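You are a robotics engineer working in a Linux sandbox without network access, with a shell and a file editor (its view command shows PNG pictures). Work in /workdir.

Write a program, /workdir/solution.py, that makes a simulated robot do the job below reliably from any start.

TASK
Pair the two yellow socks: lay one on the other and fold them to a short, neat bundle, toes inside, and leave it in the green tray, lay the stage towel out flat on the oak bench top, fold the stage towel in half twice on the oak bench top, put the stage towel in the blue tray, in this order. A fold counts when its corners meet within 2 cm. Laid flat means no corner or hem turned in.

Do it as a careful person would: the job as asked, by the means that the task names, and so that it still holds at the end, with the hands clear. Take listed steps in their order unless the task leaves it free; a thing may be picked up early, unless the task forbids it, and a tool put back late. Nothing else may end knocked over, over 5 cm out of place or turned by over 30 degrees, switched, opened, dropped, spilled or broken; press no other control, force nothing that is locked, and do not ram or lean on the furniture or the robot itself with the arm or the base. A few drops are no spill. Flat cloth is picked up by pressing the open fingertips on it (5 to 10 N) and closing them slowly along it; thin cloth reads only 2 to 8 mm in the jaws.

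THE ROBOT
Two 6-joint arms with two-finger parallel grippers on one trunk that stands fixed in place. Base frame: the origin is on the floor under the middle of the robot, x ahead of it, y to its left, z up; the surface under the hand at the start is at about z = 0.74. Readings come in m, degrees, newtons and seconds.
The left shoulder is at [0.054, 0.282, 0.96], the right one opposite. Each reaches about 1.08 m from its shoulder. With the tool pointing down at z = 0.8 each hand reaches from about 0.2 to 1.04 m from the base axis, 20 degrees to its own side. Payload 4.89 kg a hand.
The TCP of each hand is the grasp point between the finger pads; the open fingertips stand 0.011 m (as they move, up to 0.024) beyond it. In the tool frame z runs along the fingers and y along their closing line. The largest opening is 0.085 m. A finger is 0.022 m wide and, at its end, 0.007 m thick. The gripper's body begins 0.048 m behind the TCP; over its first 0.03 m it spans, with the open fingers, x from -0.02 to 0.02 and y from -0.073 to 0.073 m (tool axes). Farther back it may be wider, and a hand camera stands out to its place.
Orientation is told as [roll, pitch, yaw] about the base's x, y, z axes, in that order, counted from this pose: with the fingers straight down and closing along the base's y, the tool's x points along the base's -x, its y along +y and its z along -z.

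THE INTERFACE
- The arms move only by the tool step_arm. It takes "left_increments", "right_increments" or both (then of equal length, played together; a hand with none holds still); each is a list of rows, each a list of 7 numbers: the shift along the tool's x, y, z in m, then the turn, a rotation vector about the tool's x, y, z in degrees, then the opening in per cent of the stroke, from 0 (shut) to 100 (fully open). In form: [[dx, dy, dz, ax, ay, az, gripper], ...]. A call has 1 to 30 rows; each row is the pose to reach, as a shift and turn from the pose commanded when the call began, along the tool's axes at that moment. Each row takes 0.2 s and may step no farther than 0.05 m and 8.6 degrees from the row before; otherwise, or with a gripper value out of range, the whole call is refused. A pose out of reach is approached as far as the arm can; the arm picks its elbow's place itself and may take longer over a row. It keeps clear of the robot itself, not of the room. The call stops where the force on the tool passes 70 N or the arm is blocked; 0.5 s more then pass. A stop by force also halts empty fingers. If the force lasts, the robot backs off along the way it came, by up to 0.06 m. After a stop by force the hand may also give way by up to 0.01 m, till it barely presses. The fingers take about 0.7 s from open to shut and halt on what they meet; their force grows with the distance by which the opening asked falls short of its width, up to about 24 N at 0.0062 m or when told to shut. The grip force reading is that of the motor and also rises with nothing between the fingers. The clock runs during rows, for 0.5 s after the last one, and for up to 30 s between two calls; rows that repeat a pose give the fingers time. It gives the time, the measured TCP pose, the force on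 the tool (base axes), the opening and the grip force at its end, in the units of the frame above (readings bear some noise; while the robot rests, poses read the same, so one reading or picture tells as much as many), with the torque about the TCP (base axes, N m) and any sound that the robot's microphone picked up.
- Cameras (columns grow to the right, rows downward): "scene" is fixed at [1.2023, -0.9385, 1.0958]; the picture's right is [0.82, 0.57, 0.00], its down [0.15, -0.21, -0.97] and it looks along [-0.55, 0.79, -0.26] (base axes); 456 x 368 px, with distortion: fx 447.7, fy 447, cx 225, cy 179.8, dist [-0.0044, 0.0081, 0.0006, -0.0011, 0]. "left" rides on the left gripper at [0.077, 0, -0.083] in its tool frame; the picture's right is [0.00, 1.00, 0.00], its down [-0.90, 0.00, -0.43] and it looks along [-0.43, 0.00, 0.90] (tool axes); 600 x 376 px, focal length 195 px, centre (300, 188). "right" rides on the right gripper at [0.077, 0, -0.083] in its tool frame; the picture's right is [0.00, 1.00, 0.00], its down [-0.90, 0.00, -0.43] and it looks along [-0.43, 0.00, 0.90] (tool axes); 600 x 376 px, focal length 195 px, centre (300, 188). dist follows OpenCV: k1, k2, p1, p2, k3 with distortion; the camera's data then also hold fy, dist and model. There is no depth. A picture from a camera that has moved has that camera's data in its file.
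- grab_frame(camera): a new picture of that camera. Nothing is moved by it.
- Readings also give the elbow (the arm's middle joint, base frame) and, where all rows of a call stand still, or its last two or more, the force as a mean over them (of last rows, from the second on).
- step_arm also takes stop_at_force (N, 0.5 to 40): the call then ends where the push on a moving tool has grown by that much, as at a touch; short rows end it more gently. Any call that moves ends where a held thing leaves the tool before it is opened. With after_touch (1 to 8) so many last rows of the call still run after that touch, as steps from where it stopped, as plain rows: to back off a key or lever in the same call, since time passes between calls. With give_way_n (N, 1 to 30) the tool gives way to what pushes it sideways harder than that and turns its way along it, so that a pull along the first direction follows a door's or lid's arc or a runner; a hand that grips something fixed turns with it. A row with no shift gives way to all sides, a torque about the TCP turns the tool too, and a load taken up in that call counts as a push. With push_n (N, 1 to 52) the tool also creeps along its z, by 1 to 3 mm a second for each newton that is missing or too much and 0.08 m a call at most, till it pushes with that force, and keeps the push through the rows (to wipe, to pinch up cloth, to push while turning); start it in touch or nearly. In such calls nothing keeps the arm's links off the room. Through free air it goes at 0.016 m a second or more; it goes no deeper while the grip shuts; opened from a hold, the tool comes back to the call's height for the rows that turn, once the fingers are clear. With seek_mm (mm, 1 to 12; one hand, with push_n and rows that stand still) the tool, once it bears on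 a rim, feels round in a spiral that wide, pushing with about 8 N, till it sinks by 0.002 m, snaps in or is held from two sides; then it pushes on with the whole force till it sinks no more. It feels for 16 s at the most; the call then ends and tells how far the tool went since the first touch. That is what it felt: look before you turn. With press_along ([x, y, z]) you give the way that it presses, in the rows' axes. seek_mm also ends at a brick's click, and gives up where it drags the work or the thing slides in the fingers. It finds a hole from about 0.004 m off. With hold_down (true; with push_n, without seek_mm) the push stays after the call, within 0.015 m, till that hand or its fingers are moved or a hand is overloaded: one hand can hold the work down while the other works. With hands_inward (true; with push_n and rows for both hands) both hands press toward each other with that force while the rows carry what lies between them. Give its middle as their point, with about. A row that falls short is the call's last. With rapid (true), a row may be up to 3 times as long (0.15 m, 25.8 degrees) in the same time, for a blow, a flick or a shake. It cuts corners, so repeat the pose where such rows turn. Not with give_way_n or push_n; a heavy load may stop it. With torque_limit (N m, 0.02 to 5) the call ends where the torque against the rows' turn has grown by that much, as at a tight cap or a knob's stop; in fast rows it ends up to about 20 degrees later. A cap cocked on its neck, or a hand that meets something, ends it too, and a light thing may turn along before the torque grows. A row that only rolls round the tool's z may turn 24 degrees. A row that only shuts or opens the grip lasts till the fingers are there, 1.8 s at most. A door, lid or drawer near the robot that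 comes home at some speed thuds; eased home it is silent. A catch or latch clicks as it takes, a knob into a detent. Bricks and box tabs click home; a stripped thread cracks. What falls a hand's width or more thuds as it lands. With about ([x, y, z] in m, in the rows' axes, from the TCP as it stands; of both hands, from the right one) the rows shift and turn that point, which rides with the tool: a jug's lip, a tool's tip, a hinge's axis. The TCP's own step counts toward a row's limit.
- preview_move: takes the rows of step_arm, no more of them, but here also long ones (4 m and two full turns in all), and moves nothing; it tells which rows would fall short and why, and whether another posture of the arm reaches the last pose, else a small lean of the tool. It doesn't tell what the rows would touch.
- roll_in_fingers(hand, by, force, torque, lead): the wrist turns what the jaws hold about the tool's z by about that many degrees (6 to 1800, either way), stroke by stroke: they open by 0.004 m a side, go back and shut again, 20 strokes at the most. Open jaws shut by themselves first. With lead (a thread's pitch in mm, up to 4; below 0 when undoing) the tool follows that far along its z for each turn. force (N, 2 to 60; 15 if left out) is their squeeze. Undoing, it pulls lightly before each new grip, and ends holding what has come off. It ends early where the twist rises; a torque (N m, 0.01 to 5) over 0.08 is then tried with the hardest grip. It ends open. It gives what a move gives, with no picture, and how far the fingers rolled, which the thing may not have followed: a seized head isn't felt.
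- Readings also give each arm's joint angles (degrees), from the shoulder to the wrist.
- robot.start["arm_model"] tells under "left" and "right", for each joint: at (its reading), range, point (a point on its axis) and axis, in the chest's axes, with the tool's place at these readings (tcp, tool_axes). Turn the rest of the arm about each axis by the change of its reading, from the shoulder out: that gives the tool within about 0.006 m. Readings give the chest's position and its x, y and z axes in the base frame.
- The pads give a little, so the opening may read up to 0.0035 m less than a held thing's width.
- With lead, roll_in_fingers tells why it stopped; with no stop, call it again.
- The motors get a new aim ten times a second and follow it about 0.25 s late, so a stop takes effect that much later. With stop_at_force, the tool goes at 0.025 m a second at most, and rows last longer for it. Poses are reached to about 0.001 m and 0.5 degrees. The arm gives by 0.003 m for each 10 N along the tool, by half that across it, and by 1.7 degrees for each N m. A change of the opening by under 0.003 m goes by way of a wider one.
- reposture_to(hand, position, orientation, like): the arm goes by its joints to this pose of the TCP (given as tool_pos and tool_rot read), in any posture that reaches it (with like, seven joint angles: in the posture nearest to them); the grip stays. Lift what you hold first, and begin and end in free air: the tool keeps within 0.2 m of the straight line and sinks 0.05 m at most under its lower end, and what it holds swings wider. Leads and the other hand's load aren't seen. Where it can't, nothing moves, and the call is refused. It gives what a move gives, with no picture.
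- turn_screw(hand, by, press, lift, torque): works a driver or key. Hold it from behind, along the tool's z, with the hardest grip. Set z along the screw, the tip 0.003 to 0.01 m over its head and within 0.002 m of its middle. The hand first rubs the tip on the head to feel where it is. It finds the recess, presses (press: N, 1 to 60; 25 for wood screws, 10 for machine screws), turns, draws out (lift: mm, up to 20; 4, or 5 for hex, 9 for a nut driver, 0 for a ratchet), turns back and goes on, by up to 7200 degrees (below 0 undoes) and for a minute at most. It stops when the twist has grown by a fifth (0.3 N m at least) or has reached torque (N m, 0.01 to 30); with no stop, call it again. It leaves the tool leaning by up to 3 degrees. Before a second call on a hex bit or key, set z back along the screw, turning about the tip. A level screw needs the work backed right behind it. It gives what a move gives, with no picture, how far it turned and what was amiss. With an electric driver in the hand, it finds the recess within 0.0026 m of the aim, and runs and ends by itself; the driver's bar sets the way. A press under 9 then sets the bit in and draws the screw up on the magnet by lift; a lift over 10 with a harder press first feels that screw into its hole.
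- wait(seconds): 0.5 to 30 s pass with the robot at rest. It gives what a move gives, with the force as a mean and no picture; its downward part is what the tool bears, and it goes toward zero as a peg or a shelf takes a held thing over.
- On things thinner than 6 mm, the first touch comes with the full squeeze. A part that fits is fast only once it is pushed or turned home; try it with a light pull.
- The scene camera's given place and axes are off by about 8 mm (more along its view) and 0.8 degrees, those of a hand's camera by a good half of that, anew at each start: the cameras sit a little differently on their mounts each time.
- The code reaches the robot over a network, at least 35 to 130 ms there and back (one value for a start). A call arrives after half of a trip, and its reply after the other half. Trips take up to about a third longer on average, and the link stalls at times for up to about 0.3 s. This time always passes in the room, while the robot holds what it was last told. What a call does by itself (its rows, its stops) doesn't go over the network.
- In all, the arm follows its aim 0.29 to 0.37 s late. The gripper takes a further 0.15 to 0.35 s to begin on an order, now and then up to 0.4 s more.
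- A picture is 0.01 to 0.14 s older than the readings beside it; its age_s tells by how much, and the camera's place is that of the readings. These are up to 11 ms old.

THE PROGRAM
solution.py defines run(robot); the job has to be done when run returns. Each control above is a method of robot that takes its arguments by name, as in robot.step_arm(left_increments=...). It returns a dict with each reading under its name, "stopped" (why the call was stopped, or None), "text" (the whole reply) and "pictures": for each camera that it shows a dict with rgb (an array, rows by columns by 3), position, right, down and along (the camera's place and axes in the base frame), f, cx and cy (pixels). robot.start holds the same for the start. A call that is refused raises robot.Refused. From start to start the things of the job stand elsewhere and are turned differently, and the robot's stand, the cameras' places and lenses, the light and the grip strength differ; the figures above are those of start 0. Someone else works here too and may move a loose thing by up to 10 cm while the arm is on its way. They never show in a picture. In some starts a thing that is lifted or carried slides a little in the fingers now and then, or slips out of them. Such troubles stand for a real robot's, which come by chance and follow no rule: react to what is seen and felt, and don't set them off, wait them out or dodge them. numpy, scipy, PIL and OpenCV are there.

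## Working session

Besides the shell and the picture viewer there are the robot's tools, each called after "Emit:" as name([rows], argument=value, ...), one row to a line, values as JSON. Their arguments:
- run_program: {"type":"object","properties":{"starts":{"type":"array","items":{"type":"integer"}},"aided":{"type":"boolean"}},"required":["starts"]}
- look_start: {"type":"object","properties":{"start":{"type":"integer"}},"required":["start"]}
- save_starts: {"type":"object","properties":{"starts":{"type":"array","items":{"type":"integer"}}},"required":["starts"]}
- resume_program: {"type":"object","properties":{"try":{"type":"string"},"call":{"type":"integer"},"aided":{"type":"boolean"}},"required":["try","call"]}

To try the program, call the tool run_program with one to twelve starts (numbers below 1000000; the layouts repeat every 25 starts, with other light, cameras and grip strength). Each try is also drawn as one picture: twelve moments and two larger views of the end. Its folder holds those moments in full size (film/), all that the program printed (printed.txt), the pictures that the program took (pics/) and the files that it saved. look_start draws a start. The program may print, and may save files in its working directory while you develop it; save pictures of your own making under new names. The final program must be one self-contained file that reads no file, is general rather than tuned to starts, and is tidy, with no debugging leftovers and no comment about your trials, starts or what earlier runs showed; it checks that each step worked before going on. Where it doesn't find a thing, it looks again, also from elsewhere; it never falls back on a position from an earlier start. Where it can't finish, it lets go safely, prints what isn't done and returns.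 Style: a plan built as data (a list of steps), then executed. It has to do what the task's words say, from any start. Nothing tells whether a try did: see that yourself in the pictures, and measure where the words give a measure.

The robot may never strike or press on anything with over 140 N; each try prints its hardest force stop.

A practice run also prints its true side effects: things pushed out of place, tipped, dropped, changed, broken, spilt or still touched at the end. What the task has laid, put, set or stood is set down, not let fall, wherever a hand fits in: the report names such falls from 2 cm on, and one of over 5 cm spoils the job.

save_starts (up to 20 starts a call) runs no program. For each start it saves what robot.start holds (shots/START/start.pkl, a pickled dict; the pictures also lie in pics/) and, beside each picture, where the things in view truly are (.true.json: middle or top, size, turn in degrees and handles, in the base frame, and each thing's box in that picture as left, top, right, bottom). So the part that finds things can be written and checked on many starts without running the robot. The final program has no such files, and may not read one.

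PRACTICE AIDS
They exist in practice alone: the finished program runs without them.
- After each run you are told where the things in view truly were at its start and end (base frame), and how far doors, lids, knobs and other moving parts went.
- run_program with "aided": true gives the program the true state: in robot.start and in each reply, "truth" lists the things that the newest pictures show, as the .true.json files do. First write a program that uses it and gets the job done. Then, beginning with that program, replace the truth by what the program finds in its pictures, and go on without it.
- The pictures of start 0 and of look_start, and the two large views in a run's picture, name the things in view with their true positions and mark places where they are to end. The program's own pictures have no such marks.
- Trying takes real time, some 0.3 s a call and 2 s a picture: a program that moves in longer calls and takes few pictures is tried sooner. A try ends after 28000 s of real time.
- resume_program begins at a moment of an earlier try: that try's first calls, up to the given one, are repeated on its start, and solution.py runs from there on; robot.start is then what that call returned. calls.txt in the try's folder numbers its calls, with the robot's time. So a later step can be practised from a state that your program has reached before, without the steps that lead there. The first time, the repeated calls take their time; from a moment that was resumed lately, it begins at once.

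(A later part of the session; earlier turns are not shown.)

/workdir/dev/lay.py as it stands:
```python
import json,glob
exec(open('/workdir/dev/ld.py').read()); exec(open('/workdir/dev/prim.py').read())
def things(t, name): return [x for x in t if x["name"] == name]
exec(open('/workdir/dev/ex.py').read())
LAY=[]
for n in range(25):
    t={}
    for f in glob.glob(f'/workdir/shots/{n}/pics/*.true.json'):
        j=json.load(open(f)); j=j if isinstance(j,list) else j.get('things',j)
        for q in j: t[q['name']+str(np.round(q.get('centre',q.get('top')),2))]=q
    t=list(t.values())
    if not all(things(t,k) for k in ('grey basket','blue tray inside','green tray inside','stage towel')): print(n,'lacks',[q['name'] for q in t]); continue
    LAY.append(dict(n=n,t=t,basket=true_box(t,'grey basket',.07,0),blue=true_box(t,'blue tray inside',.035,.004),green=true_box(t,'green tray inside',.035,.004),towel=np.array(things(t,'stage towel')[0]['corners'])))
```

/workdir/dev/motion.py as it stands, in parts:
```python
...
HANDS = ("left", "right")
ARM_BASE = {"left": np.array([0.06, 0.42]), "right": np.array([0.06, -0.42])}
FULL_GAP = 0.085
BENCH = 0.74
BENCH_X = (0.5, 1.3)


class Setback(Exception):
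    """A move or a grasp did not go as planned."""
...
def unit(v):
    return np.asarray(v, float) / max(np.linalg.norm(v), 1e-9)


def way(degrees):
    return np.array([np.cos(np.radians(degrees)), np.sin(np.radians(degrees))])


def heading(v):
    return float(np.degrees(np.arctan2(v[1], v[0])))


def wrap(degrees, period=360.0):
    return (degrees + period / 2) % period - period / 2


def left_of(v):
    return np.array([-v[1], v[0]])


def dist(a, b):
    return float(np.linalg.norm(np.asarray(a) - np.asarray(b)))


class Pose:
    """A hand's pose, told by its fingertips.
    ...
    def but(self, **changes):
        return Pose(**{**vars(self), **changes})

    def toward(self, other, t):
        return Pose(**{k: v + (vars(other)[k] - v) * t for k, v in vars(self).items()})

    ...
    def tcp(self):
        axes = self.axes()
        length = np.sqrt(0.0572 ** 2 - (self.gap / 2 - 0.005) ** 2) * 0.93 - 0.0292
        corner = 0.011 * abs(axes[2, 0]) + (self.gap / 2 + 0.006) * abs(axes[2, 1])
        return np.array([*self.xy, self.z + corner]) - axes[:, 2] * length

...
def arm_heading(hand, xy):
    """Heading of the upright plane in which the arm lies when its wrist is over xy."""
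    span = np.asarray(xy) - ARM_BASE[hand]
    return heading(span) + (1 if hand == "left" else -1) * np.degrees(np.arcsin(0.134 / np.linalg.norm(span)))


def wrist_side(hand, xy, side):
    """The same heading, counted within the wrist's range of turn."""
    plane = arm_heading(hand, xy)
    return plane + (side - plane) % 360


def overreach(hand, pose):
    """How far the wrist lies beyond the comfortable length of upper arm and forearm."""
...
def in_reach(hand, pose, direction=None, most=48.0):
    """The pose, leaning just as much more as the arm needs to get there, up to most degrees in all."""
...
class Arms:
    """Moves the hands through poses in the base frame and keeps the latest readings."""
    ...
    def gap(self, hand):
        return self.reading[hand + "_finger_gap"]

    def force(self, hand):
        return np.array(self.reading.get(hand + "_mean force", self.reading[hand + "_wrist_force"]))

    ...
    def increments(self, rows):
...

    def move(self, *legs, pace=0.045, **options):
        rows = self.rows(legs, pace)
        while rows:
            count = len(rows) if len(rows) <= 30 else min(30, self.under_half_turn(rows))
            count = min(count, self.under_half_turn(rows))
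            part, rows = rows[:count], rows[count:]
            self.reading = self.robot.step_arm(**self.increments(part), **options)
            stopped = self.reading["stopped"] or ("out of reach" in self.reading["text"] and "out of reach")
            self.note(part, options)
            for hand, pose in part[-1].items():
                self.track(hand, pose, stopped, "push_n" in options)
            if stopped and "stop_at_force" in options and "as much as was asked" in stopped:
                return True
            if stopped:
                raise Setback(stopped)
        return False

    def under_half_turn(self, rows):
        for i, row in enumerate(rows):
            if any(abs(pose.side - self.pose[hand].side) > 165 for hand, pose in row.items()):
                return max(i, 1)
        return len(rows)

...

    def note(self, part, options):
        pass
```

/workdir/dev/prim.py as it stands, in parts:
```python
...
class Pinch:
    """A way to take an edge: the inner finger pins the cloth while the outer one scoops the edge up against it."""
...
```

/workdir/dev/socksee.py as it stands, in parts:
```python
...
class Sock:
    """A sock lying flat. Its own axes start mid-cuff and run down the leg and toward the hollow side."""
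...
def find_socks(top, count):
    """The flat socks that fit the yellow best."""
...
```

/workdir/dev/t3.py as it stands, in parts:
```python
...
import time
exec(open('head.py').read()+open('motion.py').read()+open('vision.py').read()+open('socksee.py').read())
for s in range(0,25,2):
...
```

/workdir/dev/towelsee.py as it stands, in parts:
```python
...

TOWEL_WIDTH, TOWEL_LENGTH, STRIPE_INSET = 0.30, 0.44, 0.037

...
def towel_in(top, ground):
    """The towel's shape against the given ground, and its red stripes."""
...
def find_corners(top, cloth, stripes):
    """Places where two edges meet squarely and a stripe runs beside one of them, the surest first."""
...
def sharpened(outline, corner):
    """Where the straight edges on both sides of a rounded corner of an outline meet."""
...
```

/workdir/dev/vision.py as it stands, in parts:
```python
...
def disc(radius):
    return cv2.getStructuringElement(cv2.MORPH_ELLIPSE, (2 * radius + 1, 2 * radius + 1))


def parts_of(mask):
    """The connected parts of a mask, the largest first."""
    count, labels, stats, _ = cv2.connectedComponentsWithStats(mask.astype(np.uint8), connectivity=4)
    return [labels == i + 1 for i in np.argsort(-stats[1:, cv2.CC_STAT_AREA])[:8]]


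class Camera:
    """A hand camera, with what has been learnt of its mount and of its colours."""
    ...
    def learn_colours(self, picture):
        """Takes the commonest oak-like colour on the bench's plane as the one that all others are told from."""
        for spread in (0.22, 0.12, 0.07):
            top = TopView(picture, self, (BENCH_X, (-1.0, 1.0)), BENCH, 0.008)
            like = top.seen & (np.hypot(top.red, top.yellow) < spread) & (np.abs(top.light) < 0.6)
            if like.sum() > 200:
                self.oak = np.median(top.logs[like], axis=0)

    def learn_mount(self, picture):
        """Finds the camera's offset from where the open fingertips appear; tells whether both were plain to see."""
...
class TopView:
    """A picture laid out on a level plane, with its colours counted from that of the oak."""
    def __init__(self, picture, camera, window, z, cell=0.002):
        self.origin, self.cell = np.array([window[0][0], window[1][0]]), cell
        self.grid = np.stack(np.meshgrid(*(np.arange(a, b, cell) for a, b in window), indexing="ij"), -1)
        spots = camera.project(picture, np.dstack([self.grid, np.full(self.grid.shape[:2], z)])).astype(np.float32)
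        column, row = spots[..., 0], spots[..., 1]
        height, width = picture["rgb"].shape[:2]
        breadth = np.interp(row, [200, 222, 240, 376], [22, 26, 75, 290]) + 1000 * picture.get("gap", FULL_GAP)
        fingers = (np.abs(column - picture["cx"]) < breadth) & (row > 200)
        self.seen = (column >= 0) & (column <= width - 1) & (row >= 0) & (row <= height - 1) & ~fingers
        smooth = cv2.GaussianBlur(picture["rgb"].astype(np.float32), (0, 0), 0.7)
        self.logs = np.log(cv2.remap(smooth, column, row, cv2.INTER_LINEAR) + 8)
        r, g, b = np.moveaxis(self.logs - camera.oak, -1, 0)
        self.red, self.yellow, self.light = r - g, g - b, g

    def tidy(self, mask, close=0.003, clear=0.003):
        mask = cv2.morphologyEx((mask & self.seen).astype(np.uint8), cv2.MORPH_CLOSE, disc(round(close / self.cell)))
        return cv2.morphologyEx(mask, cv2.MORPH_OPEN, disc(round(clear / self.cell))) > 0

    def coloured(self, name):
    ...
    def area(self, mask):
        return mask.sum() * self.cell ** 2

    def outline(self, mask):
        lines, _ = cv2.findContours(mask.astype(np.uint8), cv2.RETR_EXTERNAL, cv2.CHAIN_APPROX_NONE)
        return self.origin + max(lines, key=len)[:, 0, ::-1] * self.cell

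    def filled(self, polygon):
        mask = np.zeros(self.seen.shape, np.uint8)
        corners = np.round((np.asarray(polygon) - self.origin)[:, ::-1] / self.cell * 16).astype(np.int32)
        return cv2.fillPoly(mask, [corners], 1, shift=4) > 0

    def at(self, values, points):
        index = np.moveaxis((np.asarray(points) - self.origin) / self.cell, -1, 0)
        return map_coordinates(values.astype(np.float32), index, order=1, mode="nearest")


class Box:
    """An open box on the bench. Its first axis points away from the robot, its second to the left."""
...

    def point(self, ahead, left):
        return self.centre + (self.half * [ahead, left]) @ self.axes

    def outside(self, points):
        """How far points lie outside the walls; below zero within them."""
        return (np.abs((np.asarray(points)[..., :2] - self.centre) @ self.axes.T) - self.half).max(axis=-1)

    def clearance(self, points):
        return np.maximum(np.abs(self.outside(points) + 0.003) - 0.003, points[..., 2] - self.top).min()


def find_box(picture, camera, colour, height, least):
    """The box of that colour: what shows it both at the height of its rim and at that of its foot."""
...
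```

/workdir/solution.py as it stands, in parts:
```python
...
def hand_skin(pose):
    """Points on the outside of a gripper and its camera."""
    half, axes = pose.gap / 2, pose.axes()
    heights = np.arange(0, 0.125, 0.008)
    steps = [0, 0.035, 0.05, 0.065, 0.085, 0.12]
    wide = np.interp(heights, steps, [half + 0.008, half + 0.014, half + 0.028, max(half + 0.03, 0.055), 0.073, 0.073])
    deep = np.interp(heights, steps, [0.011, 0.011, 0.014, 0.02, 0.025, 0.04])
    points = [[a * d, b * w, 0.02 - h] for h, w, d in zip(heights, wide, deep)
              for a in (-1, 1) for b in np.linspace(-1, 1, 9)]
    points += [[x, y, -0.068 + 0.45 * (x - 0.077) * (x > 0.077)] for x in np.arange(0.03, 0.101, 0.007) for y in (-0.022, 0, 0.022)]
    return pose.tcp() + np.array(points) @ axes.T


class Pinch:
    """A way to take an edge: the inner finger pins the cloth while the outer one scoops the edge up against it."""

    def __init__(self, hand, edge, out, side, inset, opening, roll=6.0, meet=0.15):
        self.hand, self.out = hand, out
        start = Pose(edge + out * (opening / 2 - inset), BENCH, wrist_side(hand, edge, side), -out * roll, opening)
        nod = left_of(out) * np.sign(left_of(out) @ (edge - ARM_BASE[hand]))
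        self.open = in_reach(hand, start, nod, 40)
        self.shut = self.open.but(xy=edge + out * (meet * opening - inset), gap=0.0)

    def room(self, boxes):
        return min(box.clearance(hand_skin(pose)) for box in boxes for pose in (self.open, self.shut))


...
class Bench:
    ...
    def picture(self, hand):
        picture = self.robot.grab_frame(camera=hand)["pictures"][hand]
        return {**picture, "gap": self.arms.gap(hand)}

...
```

```bash
cd /workdir/dev; grep -h "fall short" ../runs/018_start*/log.txt | grep -v "other arm" | cut -c1-200 | sort | uniq -c | head; cat >> lay.py <<'E'
def true_sock(q):
    C=np.array(q['corners'])[:,:2]; c=np.array(q['centre'][:2]); best=None
    model=np.array([[0,-.041],[0,.041],[.334,.16],[.275,.172]])
    import itertools
    for m in (1,-1):
        for t in range(0,360,2):
            s=Sock((0,0),t,m); s=Sock(c-s.point((.175,.043)),t,m); O=s.point(model)
            e=np.linalg.norm(O[:,None]-C[None],axis=2).min(1); e=e[:2].sum()*2+e[2:].sum()
            if best is None or e<best[0]: best=(e,s)
    return best[1],best[0]
E
python3 - <<'E'
exec(open('lay.py').read())
for L in LAY:
    S=sorted([true_sock(q) for q in things(L['t'],'yellow sock')],key=lambda s:s[0].outline()[:,0].mean())
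    (up,e1),(lo,e2)=S[0],S[-1]; boxes=[L[k] for k in('basket','blue','green')]
    tip=lo.point((.326,.174)); hand=min(HANDS,key=lambda h:max(dist(q,ARM_BASE[h]) for q in (tip,lo.origin)))
    def room(p): return round(float(p.room(boxes))*1000)
    R=[max(room(Pinch(hand,lo.point(e),lo.way(o),heading(lo.way(o))+s,.04,.055,r)) for s in(90,-90)) for e,o,r in (((.326,.174),50,8),((.326,.174),50,3),((.315,.182),80,8),((.336,.162),20,8))]
    p=Pinch(hand,tip,lo.way(50),heading(lo.way(50))+90,.04,.055,8)
    print(L['n'],'up',round(wrap(up.turn)),up.mirror,'lo',round(wrap(lo.turn)),lo.mirror,'cuff',lo.origin.round(2),'tip',tip.round(2),hand,'lean',p.open.lean.round(),'tip wall',round(min(b.outside(tip) for b in boxes),3),'cuff wall',round(min(b.outside(lo.origin) for b in boxes),3),'room',R,'e %.2f %.2f'%(e1,e2))
E
```

```text
5 lacks ['green tray inside', 'yellow sock', 'yellow sock', 'stage towel', 'oak bench top', 'blue tray inside', 'blue tray']
8 lacks ['green tray inside', 'yellow sock', 'yellow sock', 'stage towel', 'oak bench top', 'blue tray inside', 'blue tray']
12 lacks ['green tray inside', 'yellow sock', 'yellow sock', 'stage towel', 'oak bench top', 'blue tray inside', 'blue tray']
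20 lacks ['green tray inside', 'yellow sock', 'yellow sock', 'stage towel', 'oak bench top', 'blue tray inside']
0 up 80 1 lo 96 -1 cuff [ 0.87 -0.17] tip [1.01 0.17] left lean [  9. -19.] tip wall 0.05 cuff wall 0.093 room [-3, -2, -3, -3] e 0.09 0.10
1 up -104 1 lo -96 1 cuff [0.87 0.12] tip [ 1.01 -0.22] right lean [ 7. 18.] tip wall 0.109 cuff wall 0.041 room [32, 37, 25, 33] e 0.10 0.09
2 up -78 -1 lo -108 1 cuff [0.9  0.04] tip [ 0.97 -0.33] right lean [-2.  8.] tip wall 0.043 cuff wall 0.104 room [3, 6, 9, 3] e 0.09 0.09
3 up -80 -1 lo -96 1 cuff [0.87 0.14] tip [ 1.01 -0.2 ] right lean [ 8. 19.] tip wall 0.066 cuff wall 0.069 room [13, 16, 11, 9] e 0.09 0.09
4 up 84 1 lo 98 -1 cuff [ 0.87 -0.25] tip [1.  0.1] left lean [ 11. -21.] tip wall 0.1 cuff wall 0.064 room [5, 12, -1, 12] e 0.09 0.09
6 up 102 -1 lo 74 1 cuff [ 0.93 -0.25] tip [0.85 0.11] right lean [12. -1.] tip wall 0.033 cuff wall 0.082 room [-3, -1, -1, -3] e 0.09 0.09
7 up 110 -1 lo 70 1 cuff [ 0.92 -0.37] tip [ 0.87 -0.  ] right lean [ 4. -7.] tip wall 0.053 cuff wall 0.05 room [-3, 0, 7, -3] e 0.09 0.09
9 up -96 1 lo -100 1 cuff [0.88 0.08] tip [ 0.99 -0.28] right lean [ 3. 13.] tip wall 0.112 cuff wall 0.057 room [37, 44, 32, 38] e 0.10 0.09
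10 up 74 1 lo 100 -1 cuff [ 0.88 -0.25] tip [0.99 0.1 ] left lean [ 10. -19.] tip wall 0.078 cuff wall 0.084 room [-3, 2, -2, 0] e 0.10 0.09
11 up 100 -1 lo 108 -1 cuff [ 0.9  -0.25] tip [0.97 0.12] right lean [ 29. -28.] tip wall 0.056 cuff wall 0.066 room [-3, -3, 45, -2] e 0.09 0.10
13 up -78 -1 lo -102 1 cuff [0.88 0.23] tip [ 0.99 -0.12] right lean [ 8. 16.] tip wall 0.079 cuff wall 0.059 room [20, 23, 16, 22] e 0.09 0.09
14 up -104 1 lo -84 -1 cuff [0.96 0.12] tip [ 0.82 -0.22] left lean [19. -7.] tip wall 0.113 cuff wall 0.028 room [69, 69, 100, 46] e 0.10 0.09
15 up 80 1 lo 76 1 cuff [ 0.94 -0.35] tip [0.85 0.01] right lean [ 5. -6.] tip wall 0.059 cuff wall 0.066 room [0, 4, 19, -3] e 0.09 0.09
16 up 102 -1 lo 100 -1 cuff [ 0.88 -0.33] tip [0.99 0.02] right lean [ 25. -31.] tip wall 0.074 cuff wall 0.08 room [-1, -3, 67, -3] e 0.09 0.09
17 up -70 -1 lo -84 -1 cuff [0.96 0.12] tip [ 0.82 -0.23] left lean [20. -9.] tip wall 0.053 cuff wall 0.05 room [27, 27, 24, 27] e 0.09 0.09
18 up 76 1 lo 102 -1 cuff [ 0.88 -0.25] tip [0.99 0.11] left lean [  9. -17.] tip wall 0.05 cuff wall 0.08 room [-3, -2, -3, -3] e 0.09 0.09
19 up 108 -1 lo 82 1 cuff [ 0.96 -0.16] tip [0.83 0.18] right lean [16.  4.] tip wall 0.049 cuff wall 0.111 room [3, 7, 25, -2] e 0.09 0.09
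21 up -70 -1 lo -74 -1 cuff [0.93 0.13] tip [ 0.86 -0.23] left lean [ 29. -10.] tip wall 0.043 cuff wall 0.042 room [14, 16, 28, 5] e 0.09 0.09
22 up -100 1 lo -84 -1 cuff [0.96 0.1 ] tip [ 0.82 -0.24] left lean [ 22. -10.] tip wall 0.062 cuff wall 0.081 room [30, 34, 56, 13] e 0.09 0.09
23 up 102 -1 lo 100 -1 cuff [ 0.88 -0.27] tip [0.99 0.08] right lean [ 25. -31.] tip wall 0.082 cuff wall 0.102 room [-3, -3, 75, -2] e 0.09 0.09
24 up -84 -1 lo -74 -1 cuff [0.93 0.17] tip [ 0.86 -0.19] left lean [23. -6.] tip wall 0.088 cuff wall 0.071 room [41, 46, 66, 21] e 0.09 0.09
```

```bash
cd /workdir/dev; mkdir -p old; cp *.py old/
cat > head.py <<'E'
"""Pairs two socks into a bundle, lays a towel out flat, folds it twice, and puts both in their trays."""

from collections import Counter, namedtuple
from itertools import product

import cv2
import numpy as np
from scipy.ndimage import map_coordinates
from scipy.optimize import least_squares
from scipy.spatial.transform import Rotation
E
python3 - <<'E'
s=open('motion.py').read()
s=s.replace('''BENCH_X = (0.5, 1.3)
''','''BENCH_X = (0.5, 1.3)
LEFTWARD = {"left": 1, "right": -1}
''')
s=s.replace('''            count = len(rows) if len(rows) <= 30 else min(30, self.under_half_turn(rows))
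            count = min(count, self.under_half_turn(rows))
''','''            count = min(30, self.under_half_turn(rows))
''')
s=s.replace('''            self.note(part, options)
''','''            note(self, part, options)  # dev
''')
s=s.replace('''            if stopped and "stop_at_force" in options and "as much as was asked" in stopped:
                return True
            if stopped:
                raise Setback(stopped)
        return False
''','''            if stopped:
                raise Setback(stopped)

    def reaches(self, *legs):
        """Whether the arms get through these poses, clear of each other."""
        rows = [{hand: in_reach(hand, pose) for hand, pose in leg.items()} for leg in legs]
        return "short" not in self.robot.preview_move(**self.increments(rows))["text"]
''')
s=s.replace('''
    def note(self, part, options):
        pass
''','')
s=s.replace('''    def move(self, *legs, pace=0.045, **options):
''','''    def move(self, *legs, pace=0.045, **options):
        """Goes through the legs; a pace is the fingertips' travel in one row."""
''')
s=s.replace('''    def force(self, hand):''','''    def holds(self, hand):
        return self.pose[hand].gap == 0 and self.gap(hand) > 0.0011

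    def force(self, hand):''')
open('motion.py','w').write(s)

s=open('vision.py').read()
s=s.replace('''        self.origin, self.cell = np.array([window[0][0], window[1][0]]), cell
''','''        self.origin, self.cell, self.z = np.array([window[0][0], window[1][0]]), cell, z
        self.eye = camera.frame(picture)[0]
''')
s=s.replace('''    def tidy(self, mask''','''    def hide(self, box):
        """Counts a box, and what lies behind it, as unseen."""
        foot = np.array([box.point(a, b, 0.004) for a in (-1, 1) for b in (-1, 1)])
        rim = self.eye[:2] + (foot - self.eye[:2]) * (self.eye[2] - self.z) / max(self.eye[2] - box.top, 0.02)
        self.seen &= ~self.filled(cv2.convexHull(np.vstack([foot, rim]).astype(np.float32))[:, 0])

    def tidy(self, mask''')
s=s.replace('''    def outline(self, mask):''','''    def cut_off(self, mask):
        """The share of a shape's edge that borders on the unseen."""
        edge = (cv2.dilate(mask.astype(np.uint8), disc(2)) > 0) & ~mask
        return (edge & ~self.seen).sum() / max(edge.sum(), 1)

    def outline(self, mask):''')
s=s.replace('''    def point(self, ahead, left):
        return self.centre + (self.half * [ahead, left]) @ self.axes
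''','''    def point(self, ahead, left, margin=0.0):
        return self.centre + ((self.half + margin) * [ahead, left]) @ self.axes
''')
open('vision.py','w').write(s)

s=open('towelsee.py').read()
s=s.replace("TOWEL_WIDTH, TOWEL_LENGTH, STRIPE_INSET = 0.30, 0.44, 0.037","TOWEL_WIDTH, TOWEL_LENGTH, STRIPE_INSET = 0.298, 0.436, 0.037")
s+='''

class Sheet:
    """The towel's outline on the bench. Its corners run near right, far right, far left, near left."""

    def __init__(self, top, mask):
        self.outline, self.area = top.outline(mask), top.area(mask)
        frame = Box(self.outline, 0)
        self.centre, self.axes, self.size = frame.centre, frame.axes, 2 * frame.half
        own = (self.outline - self.centre) @ self.axes.T
        tips = [self.outline[(own @ d).argmax()] for d in ((-1, -1), (1, -1), (1, 1), (-1, 1))]
        self.corners = np.array([sharpened(self.outline, tip) for tip in tips], float)
        self.sides = np.linalg.norm(np.roll(self.corners, -1, axis=0) - self.corners, axis=1)
        self.bluntness = max(dist(tip, frame.point(*np.sign((tip - self.centre) @ self.axes.T))) for tip in tips)

    def excess(self, ahead, across):
        """By how much the sides are longer than they should be."""
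        return self.sides - [ahead, across, ahead, across]

    def edge_point(self, first, second, share):
        """The point of the outline at that share of the way from one corner to the next."""
        a, b = self.corners[first], self.corners[second]
        return self.outline[np.linalg.norm(self.outline - (a + (b - a) * share), axis=1).argmin()]
'''
open('towelsee.py','w').write(s)
E
cat > prim.py <<'E'


# ---------------------------------------------------------------- handling cloth

def hand_skin(pose):
    """Points on the outside of a gripper and its camera."""
    half, axes = pose.gap / 2, pose.axes()
    heights = np.arange(0, 0.125, 0.008)
    steps = [0, 0.035, 0.05, 0.065, 0.085, 0.12]
    wide = np.interp(heights, steps, [half + 0.008, half + 0.014, half + 0.028, max(half + 0.03, 0.055), 0.073, 0.073])
    deep = np.interp(heights, steps, [0.011, 0.011, 0.014, 0.02, 0.025, 0.04])
    points = [[a * d, b * w, 0.02 - h] for h, w, d in zip(heights, wide, deep)
              for a in (-1, 1) for b in np.linspace(-1, 1, 9)]
    points += [[x, y, -0.068 + 0.45 * max(x - 0.077, 0)] for x in np.arange(0.03, 0.101, 0.007) for y in (-0.022, 0, 0.022)]
    return pose.tcp() + np.array(points) @ axes.T


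Bite = namedtuple("Bite", "inset opening roll")


class Grip:
    """A way to take an edge: the inner finger pins the cloth while the outer one scoops the edge up against it.

    out points from the cloth across its edge, flip tells on which side the camera is, and lean is added to
    the bite's own roll.
    """

    def __init__(self, hand, edge, out, bite, flip, lean=(0.0, 0.0)):
        self.hand, self.edge, self.out, self.bite = hand, edge, out, bite
        start = Pose(edge + out * (bite.opening / 2 - bite.inset), BENCH, wrist_side(hand, edge, heading(out) + 90 * flip),
                     lean - out * bite.roll, bite.opening)
        along = left_of(out) * np.sign(left_of(out) @ (edge - ARM_BASE[hand]))
        self.open = in_reach(hand, start, along, 40)
        self.shut = self.open.but(xy=edge + out * (0.15 * bite.opening - bite.inset), gap=0.0)

    def room(self, boxes):
        return min(box.clearance(hand_skin(pose)) for box in boxes for pose in (self.open, self.shut))


def facing(pose, out):
    """The camera's heading, nearest to the present one, at which the jaws close along out."""
    return pose.side + wrap(heading(out) + 90 - pose.side, 180)


class Workplace:
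    """The robot at the bench: what it knows of the boxes there, and its ways to look at and handle cloth."""

    def __init__(self, robot):
        self.robot, self.arms = robot, Arms(robot)
        self.cameras = {hand: Camera() for hand in HANDS}
        self.boxes, self.middle = {}, 0.0
        self.focus, self.sight, self.pair = None, None, None
        self.wary = True

    # looking

    def picture(self, hand):
        return {**self.robot.grab_frame(camera=hand)["pictures"][hand], "gap": self.arms.gap(hand)}

    def parked(self, hand):
        return Pose((0.55, self.middle + 0.42 * LEFTWARD[hand]), 1.05, 180)

    def rise(self):
        if min(pose.z for pose in self.arms.pose.values()) < 0.85:
            return [{hand: pose.but(z=max(pose.z, 0.86)) for hand, pose in self.arms.pose.items()}]
        return []

    def stand_back(self):
        self.arms.move(*self.rise(), {hand: self.parked(hand) for hand in HANDS})

    def go_over(self, hand, spot, height, side=180.0, gap=0.0):
        """Brings a hand's camera to that height over the spot, and the other hand out of the way."""
        other = HANDS[hand == "left"]
        viewpoint = Pose(np.array(spot) - way(side) * (0.077 - 0.16 * height), BENCH + height - 0.1, side, gap=gap)
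        self.arms.move(*self.rise(), {hand: viewpoint, other: self.parked(other)}, {"rows": 1})

    def view(self, hand, spot, reach, z):
        window = ((max(spot[0] - reach, 0.53), min(spot[0] + reach, 1.085)), (spot[1] - reach, spot[1] + reach))
        return TopView(self.picture(hand), self.cameras[hand], window, z)

    def cloth_in(self, top, kind):
        """Where socks, the towel on the bench or the towel in its basket show in a view."""
        if kind == "socks":
            return top.coloured("sock")
        if kind == "heap":
            top.seen &= self.boxes["basket"].outside(top.grid) < -0.008
            return towel_in(top, "grey")[0]
        top.hide(self.boxes["basket"])
        return towel_in(top, "oak")[0]

    def expect(self, spot, height, z=BENCH + 0.003, lengthwise=False):
        """Notes where the next look should begin."""
        self.focus, self.sight = (np.array(spot, float), height, z, lengthwise), None

    def find(self, kind, least):
        """A view that shows the cloth whole, and the cloth in it; it looks from elsewhere as long as needed."""
        if self.sight and self.sight[0] is self.arms.reading:
            return self.sight[1:]
        spot, height, z, lengthwise = self.focus
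        elsewhere = [(0.8, self.middle + y) for y in (0.0, -0.35, 0.3)] if kind != "heap" else [spot + (0, 0.1)]
        best = None
        for _ in range(4):
            hand = "left" if spot[1] > 0.0 or kind == "heap" else "right"
            self.go_over(hand, spot, height, 180 - 90 * LEFTWARD[hand] * lengthwise)
            top = self.view(hand, spot, 0.36, z)
            cloth = self.cloth_in(top, kind)
            parts = [part for part in parts_of(cloth) if top.area(part) > least]
            if not parts and (best or not elsewhere):
                break
            if not parts:
                spot, height = np.array(elsewhere.pop(0)), 0.52
                continue
            cloth = np.any(parts[:2 if kind == "socks" else 1], axis=0)
            log("find", kind, spot, height, "area", top.area(cloth), "cut", top.cut_off(cloth))  # dev
            if best is None or top.cut_off(cloth) < best[0].cut_off(best[1]):
                best = top, cloth
            if top.cut_off(cloth) < 0.12 or height > 0.5:
                break
            spot, height = top.grid[cloth].mean(axis=0), height + 0.08
        if best is None:
            raise Setback(f"no {kind} in sight")
        self.focus, self.sight = (best[0].grid[best[1]].mean(axis=0), height, z, lengthwise), (self.arms.reading, *best)
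        return best

    def confirm(self, grip, kind, top, cloth):
        """Makes sure, from right above, that the cloth still lies where it was seen."""
        if not self.wary:
            return
        close = self.view(grip.hand, grip.edge, 0.08, top.z)
        differs = self.cloth_in(close, kind) != (top.at(cloth, close.grid) > 0.5)
        both = close.seen & (top.at(top.seen, close.grid) > 0.99) & (np.linalg.norm(close.grid - grip.edge, axis=-1) < 0.065)
        log("confirm", (differs & both).sum() / max(both.sum(), 1), close.area(both))  # dev
        if (differs & both).sum() > 0.2 * both.sum():
            raise Setback("the cloth has been moved")

    # handling

    def fits(self, grip):
        return overreach(grip.hand, grip.open) < 0.002 and grip.room(self.boxes.values()) > 0.004

    def best(self, grips, side):
        """Of the grips that fit, the one with the most room, the least lean and the camera nearest to that side."""
        def cost(grip):
            return (np.linalg.norm(grip.open.lean + grip.out * grip.bite.roll) + 0.3 * abs(grip.open.side - side)
                    - 2 * grip.bite.roll - 1500 * min(grip.room(self.boxes.values()), 0.014))

        return min(filter(self.fits, grips), key=cost, default=None)

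    def hover(self, *grips, z=0.86):
        goal = {hand: self.parked(hand) for hand in HANDS} | {grip.hand: grip.open.but(z=z) for grip in grips}
        self.arms.move(*self.rise(), goal, {"rows": 1})

    def pinch(self, grips, floor, least, force=7.0):
        """Presses the open fingertips down, closes them slowly, and checks that each holds at least so much."""
        def each(pose, z):
            return {grip.hand: getattr(grip, pose).but(z=z) for grip in grips}

        arms, z = self.arms, floor + 0.003
        arms.move(each("open", floor + 0.03), {**each("open", z), "pace": 0.014})
        if max(arms.force(grip.hand)[2] for grip in grips) > 16:
            raise Setback("the fingers met something above the cloth")
        wiggle = {hand: pose.but(side=pose.side + 1) for hand, pose in each("shut", z).items()}
        arms.move({**each("open", z), "rows": 3}, {**each("shut", z), "rows": 6}, wiggle, each("shut", z), push_n=force)
        arms.move({**each("shut", z + 0.012), "rows": 2})
        if min(arms.gap(grip.hand) for grip in grips) < least:
            raise Setback("the pinch missed")

    def release(self, outs, opening, sweep, rise=0.002):
        """Opens the jaws a little and strokes the held edge down flat, outward, without pressing on it."""
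        arms = self.arms
        if not all(arms.holds(hand) for hand in outs):
            raise Setback("the cloth has slipped out")
        start = {h: arms.pose[h].but(z=arms.pose[h].z + 0.00045 * max(arms.force(h)[2] - 1.5, 0), gap=opening) for h in outs}

        def each(along, up):
            return {h: pose.but(xy=pose.xy + outs[h] * along, z=pose.z + up) for h, pose in start.items()}

        arms.move({**each(opening / 2 - 0.002, 0), "rows": 3}, {"rows": 1}, {**each(sweep, rise), "rows": 3},
                  {**each(sweep + 0.005, 0.07), "rows": 3})

    def nudge(self, spot, shift, floor):
        """Slides flat cloth along under a shut fingertip."""
        hand = min(HANDS, key=lambda h: dist(spot, ARM_BASE[h]))
        other, pose = HANDS[hand == "left"], Pose(spot, floor + 0.003, wrist_side(hand, spot, 180))
        pose = max((pose.but(side=side) for side in (180, 135, 225, 90, 270)), key=lambda p: min(0.015, *(
            box.clearance(hand_skin(in_reach(hand, p.but(xy=p.xy + s)))) for box in self.boxes.values() for s in (0, shift))))
        self.arms.move(*self.rise(), {hand: pose.but(z=0.86), other: self.parked(other)}, {hand: pose.but(z=floor + 0.03)},
                       {hand: pose, "pace": 0.014})
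        self.arms.move({hand: pose, "rows": 3}, {hand: pose.but(xy=spot + shift)}, {"rows": 1}, pace=0.01, push_n=4.0)

    def let_go(self):
        """Sets down whatever the hands hold, and lifts them clear."""
        arms = self.arms
        held = {hand: arms.pose[hand] for hand in HANDS if arms.holds(hand)}
        if any(pose.z > BENCH + 0.05 for pose in held.values()):
            shift = (0.85, self.middle) - np.mean([pose.xy for pose in held.values()], axis=0)
            high = max(pose.z for pose in held.values()) + 0.03
            arms.move({h: p.but(xy=p.xy + shift - (0.25, 0), z=high) for h, p in held.items()}
                      | {h: self.parked(h) for h in HANDS if h not in held},
                      {h: p.but(xy=p.xy + shift, z=BENCH + 0.02) for h, p in held.items()})
        opened = {hand: pose.but(gap=max(pose.gap, 0.03)) for hand, pose in arms.pose.items()}
        arms.move({**opened, "rows": 4}, {hand: pose.but(z=max(pose.z, 0.86)) for hand, pose in opened.items()})
E
cat > job.py <<'E'


# ---------------------------------------------------------------- the boxes

GOOD, ROUGH, BAD = "good", "rough", "bad"
BOXES = {"blue": ("right", "blue", 0.035, 0.045), "green": ("right", "green", 0.035, 0.022),
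         "basket": ("left", "grey", 0.07, 0.1)}


def box_in(place, name, picture):
    hand, colour, height, least = BOXES[name]
    return find_box(picture, place.cameras[hand], colour, height, least)


def find_boxes(place):
    """Finds the trays and the basket, and learns the cameras' colours and mounts on the way."""
    sources = {}
    for x, aside, z in ((0.8, 0.37, 1.22), (0.72, 0.47, 1.25), (0.8, 0.25, 1.15)):
        place.arms.move({hand: Pose((x, aside * LEFTWARD[hand]), z) for hand in HANDS}, {"rows": 1})
        for hand in {BOXES[name][0] for name in BOXES if name not in sources}:
            picture = place.picture(hand)
            place.cameras[hand].learn_colours(picture)
            sources |= {name: picture for name in BOXES
                        if BOXES[name][0] == hand and name not in sources and box_in(place, name, picture)}
        if len(sources) == len(BOXES):
            break
    else:
        raise Setback("a tray or the basket is not in sight")
    place.boxes = {name: box_in(place, name, picture) for name, picture in sources.items()}
    place.middle = free_middle(place, ("blue", "green"))
    for hand in HANDS:
        for x in (0.76, 0.68, 0.84):
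            place.go_over(hand, (x, place.middle), 0.25, gap=FULL_GAP)
            if place.cameras[hand].learn_mount(place.picture(hand)):
                break
    place.boxes = {name: box_in(place, name, picture) or place.boxes[name] for name, picture in sources.items()}
    log({n: (b.centre, b.half * 2, heading(b.axes[0])) for n, b in place.boxes.items()}, [c.shift for c in place.cameras.values()])  # dev


def free_middle(place, trays):
    """The middle of the free strip between these trays and the basket."""
    return (max(place.boxes[name].point(a, 1)[1] for name in trays for a in (-1, 1))
            + min(place.boxes["basket"].point(a, -1)[1] for a in (-1, 1))) / 2


def boxes_known(place):
    return GOOD if len(place.boxes) == len(BOXES) else BAD


def tray_again(place, name):
    """Looks whether a tray still stands where it did; what the hand holds may hide it."""
    known = place.boxes[name]
    for height in (None, 0.55):
        if height:
            pose = place.arms.pose["right"]
            place.arms.move({"right": pose.but(xy=(min(pose.xy[0], 0.78), pose.xy[1]), z=BENCH + height - 0.1)}, {"rows": 1})
        box = box_in(place, name, place.picture("right"))
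        log("tray again", box and (box.centre - known.centre, box.half - known.half))  # dev
        if box and np.abs(box.half - known.half).max() < 0.009:
            if dist(box.centre, known.centre) > 0.015:
                place.boxes[name] = box
            break
    return place.boxes[name]


def stow(place, grip, length, name, sense, thickness):
    """Lifts a pinched packet, draws it in over a tray's side wall (sense 1 is leftward) and lays it down."""
    arms, tray, start = place.arms, place.boxes[name], place.arms.pose["right"]
    hang, high = length - grip.bite.inset, BENCH + length + 0.03
    turn = wrap(heading(tray.axes[1] * sense) - heading(grip.out))
    pose = Pose(tray.point(0, 1, 0.12), high, start.side + turn)
    lifts = ((0.15, BENCH + 0.02 + 0.5 * hang), (0.5, BENCH + 0.02 + 0.87 * hang), (0.7, high))
    arms.move(*[{"right": start.but(xy=start.xy - grip.out * hang * back, z=z), "pace": 0.03} for back, z in lifts],
              {"right": pose}, {"rows": 1})
    tray = tray_again(place, name)
    inward = tray.axes[1] * sense
    wall, end = tray.point(0, -sense), tray.centre + inward * (length / 2 + 0.004 - grip.bite.inset)
    path = ((wall - inward * 0.03, BENCH + 0.025 + hang), (wall + inward * 0.28 * hang, tray.top + 0.55 * hang),
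            (end - inward * 0.22 * hang, tray.top + 0.015), (end, BENCH + 0.005 + thickness))
    arms.move({"right": pose.but(xy=wall - inward * 0.05)},
              *[{"right": pose.but(xy=xy, z=z), "pace": 0.025} for xy, z in path])
    place.release({"right": inward}, arms.gap("right") + 0.018, 0.03)
    place.expect(tray.centre, 0.28, BENCH + thickness)


def lies_in(tray, outline):
    return tray.outside(outline).max() < 0.004


# ---------------------------------------------------------------- the socks

SOCK_AREA = cv2.contourArea(np.float32(Sock.SHAPE))
SOCK_HOLDS, HOLLOW = ((0.016, 0.041), (0.288, 0.175)), 116
TOE, TOE_RADIUS, TOE_BED = np.array([0.303, 0.148]), 0.035, np.array([0.088, 0.005])


def see_flat_socks(place, count):
    top, cloth = place.find("socks", 0.003)
    socks = sorted(find_socks(top, count), key=lambda sock: sock.outline()[:, 0].mean())
    log("socks", [(s.origin, s.turn, s.mirror, s.misfit) for s in socks], top.area(cloth) / SOCK_AREA)  # dev
    if len(socks) < count:
        raise Setback("the socks do not lie flat")
    return top, cloth, socks


def toe_fold(place, sock):
    """The best grip on the toe, and the pose in which it lays the toe on the leg; None if there is no room."""
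    crease, normal = sock.point((TOE + TOE_BED) / 2), unit(sock.point(TOE) - sock.point(TOE_BED))
    options = []
    for hand, angle in product(HANDS, (45, 25, 65)):
        out = sock.way(angle)
        turn = 2 * wrap(heading(normal) - heading(out))
        grip = place.best((Grip(hand, sock.point(TOE) + out * TOE_RADIUS, out, Bite(0.04, 0.055, roll), flip)
                           for roll, flip in product((8, 4), (1, -1))), 180 - turn / 2)
        if grip:
            xy = grip.shut.xy - 2 * normal * ((grip.shut.xy - crease) @ normal)
            goal = in_reach(hand, Pose(xy, BENCH + 0.016, grip.open.side + turn))
            if overreach(hand, goal) < 0.002 and abs(goal.side - arm_heading(hand, xy) - 180) < 165:
                cost = np.linalg.norm(grip.open.lean) + 0.4 * np.linalg.norm(goal.lean) + 0.4 * abs(angle - 45)
                options.append((cost, grip, goal.but(lean=(0, 0)), way(heading(out) + turn + 180)))
    return min(options, key=lambda option: option[0])[1:] if options else None


def stack_socks(place):
    """Takes the nearer sock by cuff and toe, lets it hang, and lays it on the farther one."""
    arms = place.arms
    for tries_left in (2, 1, 0):
        place.expect((0.81, place.middle), 0.48)
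        top, cloth, (upper, lower) = see_flat_socks(place, 2)
        if toe_fold(place, lower) or not tries_left:
            break
        spot = lower.point((0.045, 0.0))
        place.nudge(spot, unit(spot - lower.point((0.175, 0.045))) * 0.03, BENCH + 0.003)
    holds = dict(zip(HANDS, sorted(SOCK_HOLDS, key=lambda own: -upper.point(own)[1])))
    grips = [place.best((Grip(hand, upper.point(own) + shift * unit(upper.point((0.15, 0.1)) - upper.point(own)),
                              upper.way(HOLLOW), Bite(0.02, 0.035, 6 - 100 * shift), flip)
                         for flip, shift in product((1, -1), (0.0, 0.012))), 180 + 90 * LEFTWARD[hand])
             for hand, own in holds.items()]
    if None in grips:
        raise Setback("no room to take the sock")
    place.hover(*grips, z=0.88)
    place.confirm(grips[1], "socks", top, cloth)
    place.pinch(grips, BENCH + 0.002, 0.0011)
    holds = {grip.hand: (grip.edge - upper.origin) @ upper.axes.T for grip in grips}

    def over(sock, back, height):
        out = sock.way(HOLLOW)
        return {hand: Pose(sock.point(own) - out * (0.03 + back), BENCH + height, facing(arms.pose[hand], out))
                for hand, own in holds.items()}

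    arms.move(over(upper, 0.02, 0.06), over(upper, 0.07, 0.13), over(upper, 0.1, 0.18), over(lower, 0.15, 0.18), {"rows": 2})
    arms.move(*[over(lower, 0.15 * (1 - np.cos(t)), 0.009 + 0.125 * np.sin(t)) for t in np.radians(range(90, -1, -18))],
              pace=0.025)
    place.release({hand: lower.way(HOLLOW) for hand in HANDS}, 0.016, 0.028, 0.004)
    place.expect((0.81, place.middle), 0.48)


def socks_stacked(place):
    top, cloth = place.find("socks", 0.003)
    spread = top.area(cloth) / SOCK_AREA
    log("stacked", spread)  # dev
    return GOOD if 0.85 < spread < 1.4 else BAD


def turn_over(place, hand, goal, out, opening):
    """Carries the held end over in an arc, like a page, and leaves it there."""
    start = place.arms.pose[hand]
    arc = [(start.toward(goal, (1 - np.cos(t)) / 2), np.sin(t)) for t in np.radians([25, 50, 75, 100, 125, 150, 180])]
    place.arms.move(*[{hand: pose.but(z=pose.z + 0.3 * dist(start.xy, goal.xy) * lift)} for pose, lift in arc], pace=0.03)
    place.release({hand: out}, opening, 0.04, 0.004)


def fold_toes(place):
    """Folds both feet back along the legs."""
    top, cloth = place.find("socks", 0.003)
    pair = next(iter(find_socks(top, 1)), None)
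    fold = pair and toe_fold(place, pair)
    if not fold:
        raise Setback("no way to take the toes")
    grip, goal, out = fold
    place.pair = pair
    place.hover(grip)
    place.confirm(grip, "socks", top, cloth)
    place.pinch([grip], BENCH + 0.002, 0.003 if place.wary else 0.0011)
    place.expect(pair.point((0.14, 0.03)), 0.32, BENCH + 0.01)
    turn_over(place, grip.hand, goal, out, 0.02)


def see_pair(place):
    """The outline of the folded pair in the leg's own axes, which are brought to where the cuffs now are."""
    top, cloth = place.find("socks", 0.003)
    pair, outline = place.pair, top.outline(parts_of(cloth)[0])
    own = (outline - pair.origin) @ pair.axes.T
    cuff = own[own[:, 0] < own[:, 0].min() + 0.03]
    shift = np.array([cuff[:, 0].min(), (cuff[:, 1].min() + cuff[:, 1].max()) / 2])
    pair.origin = pair.point(shift)
    log("pair", shift, (own - shift).min(0), (own - shift).max(0), top.area(cloth))  # dev
    return top, cloth, own - shift


def toes_folded(place):
    length, width = np.ptp(see_pair(place)[2], axis=0)
    return GOOD if length < 0.28 and width < 0.17 else BAD


def far_end(own, across):
    band = own[np.abs(own[:, 1] - across) < 0.006]
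    return band[band[:, 0].argmax()]


def fold_heels(place):
    """Folds the heel end over the toes, first drawing the pair within reach of the hand that serves the tray."""
    top, cloth, own = see_pair(place)
    pair, end = place.pair, far_end(own, 0.015)
    draw = next((d for d in np.arange(0, 0.12, 0.02) if dist(pair.point((0.09 + d, 0)), ARM_BASE["right"]) < 0.96), 0.12)
    hand = min(HANDS, key=lambda h: max(dist(pair.point((u + draw, 0)), ARM_BASE[h]) for u in (0.0, end[0])))
    grip = place.best((Grip(hand, pair.point(end), pair.way(20), Bite(0.04, 0.06, roll), flip)
                       for roll, flip in product((12, 6), (1, -1))), 180)
    if not grip:
        raise Setback("no way to take the heels")
    place.hover(grip)
    place.confirm(grip, "socks", top, cloth)
    place.pinch([grip], BENCH + 0.004, 0.0055 if place.wary else 0.0011)
    held = place.arms.pose[hand]
    if draw:
        place.arms.move({hand: held.but(xy=held.xy + pair.way(0) * (draw + 0.005))}, pace=0.02)
    place.expect(pair.point((0.08 + draw, 0)), 0.28, BENCH + 0.015)
    turn_over(place, hand, Pose(pair.point((0.04 + draw, 0)), BENCH + 0.028, facing(held, pair.way(175))), pair.way(175), 0.028)


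def socks_bundled(place):
    length, width = np.ptp(see_pair(place)[2], axis=0)
    return GOOD if length < 0.16 and width < 0.15 else BAD


def stow_bundle(place):
    """Takes the bundle by its closed end and lays it in the green tray."""
    top, cloth, own = see_pair(place)
    pair = place.pair
    end = far_end(own, np.mean(own[own[:, 0] > own[:, 0].max() - 0.03, 1]))
    grip = place.best((Grip("right", pair.point(end), pair.way(0), Bite(0.045, 0.065, roll), flip)
                       for roll, flip in product((12, 6), (1, -1))), 180)
    if not grip:
        raise Setback("no way to take the bundle")
    place.hover(grip)
    place.confirm(grip, "socks", top, cloth)
    place.pinch([grip], BENCH + 0.004, 0.005, 9.0)
    stow(place, grip, end[0], "green", np.sign(grip.out[1]), 0.026)


def bundle_stowed(place):
    top, cloth = place.find("socks", 0.003)
    outline = top.outline(cloth)
    log("bundle", 2 * Box(outline, 0).half, place.boxes["green"].outside(outline).max())  # dev
    return GOOD if lies_in(place.boxes["green"], outline) else BAD


# ---------------------------------------------------------------- the towel

HEM_BITE = Bite(0.028, 0.04, 6)
FRONT, HALF_LENGTH = 0.555, TOWEL_LENGTH / 2


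def see_sheet(place):
    sheet = Sheet(*place.find("towel", 0.012))
    log("sheet", sheet.corners, "sides", sheet.sides, "size", sheet.size, "blunt", sheet.bluntness, "area", sheet.area)  # dev
    return sheet


def short_edge(top, cloth):
    """The two open corners at the ends of a short edge, by the hand that is to take each."""
    corners = find_corners(top, cloth, towel_in(top, "oak")[1])
    log("corners", [(c.xy, c.score, c.mirror, heading(c.long)) for c in corners])  # dev
    pairs = [(a, b) for a, b in product(corners, corners) if a.mirror < b.mirror and 0.22 < dist(a.xy, b.xy) < 0.32
             and min(a.short @ unit(b.xy - a.xy), b.short @ unit(a.xy - b.xy)) > 0.7 and -30 < heading(a.xy - b.xy) < 140]
    return dict(zip(HANDS, max(pairs, key=lambda pair: pair[0].score + pair[1].score))) if pairs else None


def corner_grips(place, corners):
    """Grips on the long edges beside both corners that clear the boxes and each other, or None."""
    grips = [place.best((Grip(hand, corner.xy + corner.long * 0.014, -corner.short, bite, LEFTWARD[hand], -corner.long * nod)
                         for bite, nod in product((HEM_BITE, Bite(0.028, 0.037, 3)), (0, 12, 24) if hand == "left" else (0, 8))), 90)
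             for hand, corner in corners.items()]
    log("grips", [g and (g.room(place.boxes.values()), g.open.lean, g.bite) for g in grips])  # dev
    if None in grips or not place.arms.reaches(*[{g.hand: g.open.but(z=z) for g in grips} for z in (0.86, 0.8, 0.75)]):
        return None
    return grips


def take_corners(place):
    """Pinches the towel by both ends of a short edge, first sliding it away from walls that leave no room."""
    basket = place.boxes["basket"]
    for _ in range(4):
        if place.towel_out:
            kind, floor = "towel", BENCH + 0.002
        else:
            kind, floor = "heap", BENCH + 0.007
            place.expect(basket.centre - (0.01, 0.05), 0.42, floor)
        top, cloth = place.find(kind, 0.012)
        corners = short_edge(top, cloth)
        if not corners:
            raise Setback("no two corners of the towel lie open")
        grips = corner_grips(place, corners)
        if grips:
            break
        ends = [corner.xy for corner in corners.values()]
        inward = unit(sum(corner.long for corner in corners.values()))
        if kind == "heap":
            free = (np.array(ends) - basket.centre) @ basket.axes.T
            shift = (np.clip(0.075 - basket.half - free.min(axis=0), 0, 0.04)
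                     - np.clip(0.075 - basket.half + free.max(axis=0), 0, 0.04)) @ basket.axes
        else:
            shift = (0.8, place.middle) - np.mean(ends, axis=0)
        place.nudge(np.mean(ends, axis=0) + inward * 0.02, unit(shift + 0.003 * inward) * np.clip(np.linalg.norm(shift), 0.025, 0.05), floor)
    else:
        raise Setback("no room to take the towel")
    place.arms.move(*place.rise(), {"left": grips[0].open.but(z=0.87), "right": place.arms.pose["right"].but(side=grips[1].open.side)})
    place.hover(*grips, z=0.87)
    place.confirm(grips[1], kind, top, cloth)
    place.pinch(grips, floor, 0.0011)


def spread_towel(place):
    """Lets the towel hang from a short edge before the bench, and draws it up over the front edge."""
    arms, width = place.arms, TOWEL_WIDTH - 2 * HEM_BITE.inset + 0.004
    take_corners(place)
    middle, turn = (arms.pose["left"].xy + arms.pose["right"].xy) / 2, heading(arms.pose["left"].xy - arms.pose["right"].xy)
    lane = free_middle(place, ("blue", "green"))

    def both(x, y, height, angle=90.0):
        return {h: Pose((x, y) + LEFTWARD[h] * way(angle) * width / 2, BENCH + height, 90 + angle) for h in HANDS}

    arms.move({h: arms.pose[h].but(z=0.84) for h in HANDS}, both(*middle - (0.1, 0.03), 0.31, turn + (90 - turn) / 3),
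              both(0.6, (2 * middle[1] + lane) / 3 - 0.02, 0.46, 90 - (90 - turn) / 4.5), both(0.5, lane, 0.46), {"rows": 2})
    place.towel_out = True
    place.expect((0.79, lane), 0.44, lengthwise=True)
    end = {h: pose.but(lean=in_reach(h, pose.but(xy=pose.xy + (0, 0.035 * LEFTWARD[h]), gap=0.02), way(0), 45).lean)
           for h, pose in both(FRONT + TOWEL_LENGTH + 0.004, lane, 0.004).items()}
    arms.move(both(0.5, lane, 0.1), both(0.75, lane, 0.064), {h: p.but(xy=p.xy - (0.03, 0), z=p.z + 0.015) for h, p in end.items()},
              {**end, "pace": 0.02}, pace=0.035)
    place.release({hand: way(90 * LEFTWARD[hand]) for hand in HANDS}, 0.018, 0.035)


def towel_flat(place):
    sheet = see_sheet(place)
    excess = sheet.excess(TOWEL_LENGTH, TOWEL_WIDTH)
    return GOOD if np.abs(excess).max() < 0.018 and sheet.area > 0.95 * TOWEL_LENGTH * TOWEL_WIDTH else BAD


def corner_near(place, hand, guess, outward, z):
    """The towel's corner as this hand's camera sees it from close by."""
    top = place.view(hand, guess, 0.1, z)
    parts = parts_of(place.cloth_in(top, "towel"))
    if not parts:
        raise Setback("a corner of the towel is not in sight")
    outline = top.outline(parts[0])
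    corner = sharpened(outline, outline[(outline @ outward).argmax()])
    log("corner", hand, corner, "off", corner - guess)  # dev
    return np.array(corner, float)


def take_edge(place, corners, out, bite, leans, sides, layers):
    """Pinches an edge of the towel with both hands, each beside its corner; gives the pinches' way in from the corners."""
    def grips_at(corners):
        across = unit(corners["right"] - corners["left"])
        grips = [place.best((Grip(h, corners[h] + across * LEFTWARD[h] * 0.019, out, bite, flip, leans[h]) for flip in (1, -1)), sides[h])
                 for h in HANDS]
        if None in grips:
            raise Setback("no room to take the towel's edge")
        return grips

    grips = grips_at(corners)
    place.arms.move(*place.rise(), {g.hand: g.open.but(xy=g.open.xy + (0, 0.13 * LEFTWARD[g.hand]), z=0.9) for g in grips},
                    {g.hand: g.open.but(z=0.85) for g in grips}, {"rows": 1})
    middle = (corners["left"] + corners["right"]) / 2
    seen = {h: corner_near(place, h, corners[h], out + unit(corners[h] - middle), BENCH + 0.004 * layers) for h in HANDS}
    if max(dist(seen[h], corners[h]) for h in HANDS) < 0.02:
        grips = grips_at(seen)
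    elif place.wary:
        raise Setback("the towel has been moved")
    place.pinch(grips, BENCH + 0.001 + 0.001 * layers, 0.0011 if layers == 1 or not place.wary else 0.003)
    return grips


def finish_fold(place, drawn, ahead, span, layers, aside=0.0):
    """Lays the held edge on the opposite one.

    drawn holds where the hands would be with the towel stretched straight behind them. From that and the
    opposite corners follows how much of the span is in the jaws, and so where the hands have to stop.
    """
    arms, start = place.arms, dict(place.arms.pose)
    across = unit(drawn["right"] - drawn["left"])
    corners = {h: corner_near(place, h, drawn[h] + ahead * (span - 0.025) - across * LEFTWARD[h] * 0.019,
                              ahead - across * LEFTWARD[h], BENCH + 0.004 * layers) for h in HANDS}
    tabs = {h: float(np.clip(span - (corners[h] - drawn[h]) @ ahead, 0.01, 0.06)) for h in HANDS}
    log("tabs", tabs)  # dev
    width = dist(drawn["left"], drawn["right"])
    across = unit(corners["right"] - corners["left"])
    turned = left_of(across) * np.sign(left_of(across) @ ahead)
    middle = (corners["left"] + corners["right"]) / 2 - across * aside
    goal = {h: pose.but(xy=middle - across * LEFTWARD[h] * width / 2 - turned * (tabs[h] + FOLD_BACK[layers]), z=BENCH + 0.002 + 0.009 * layers,
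                        side=facing(pose, turned)) for h, pose in start.items()}
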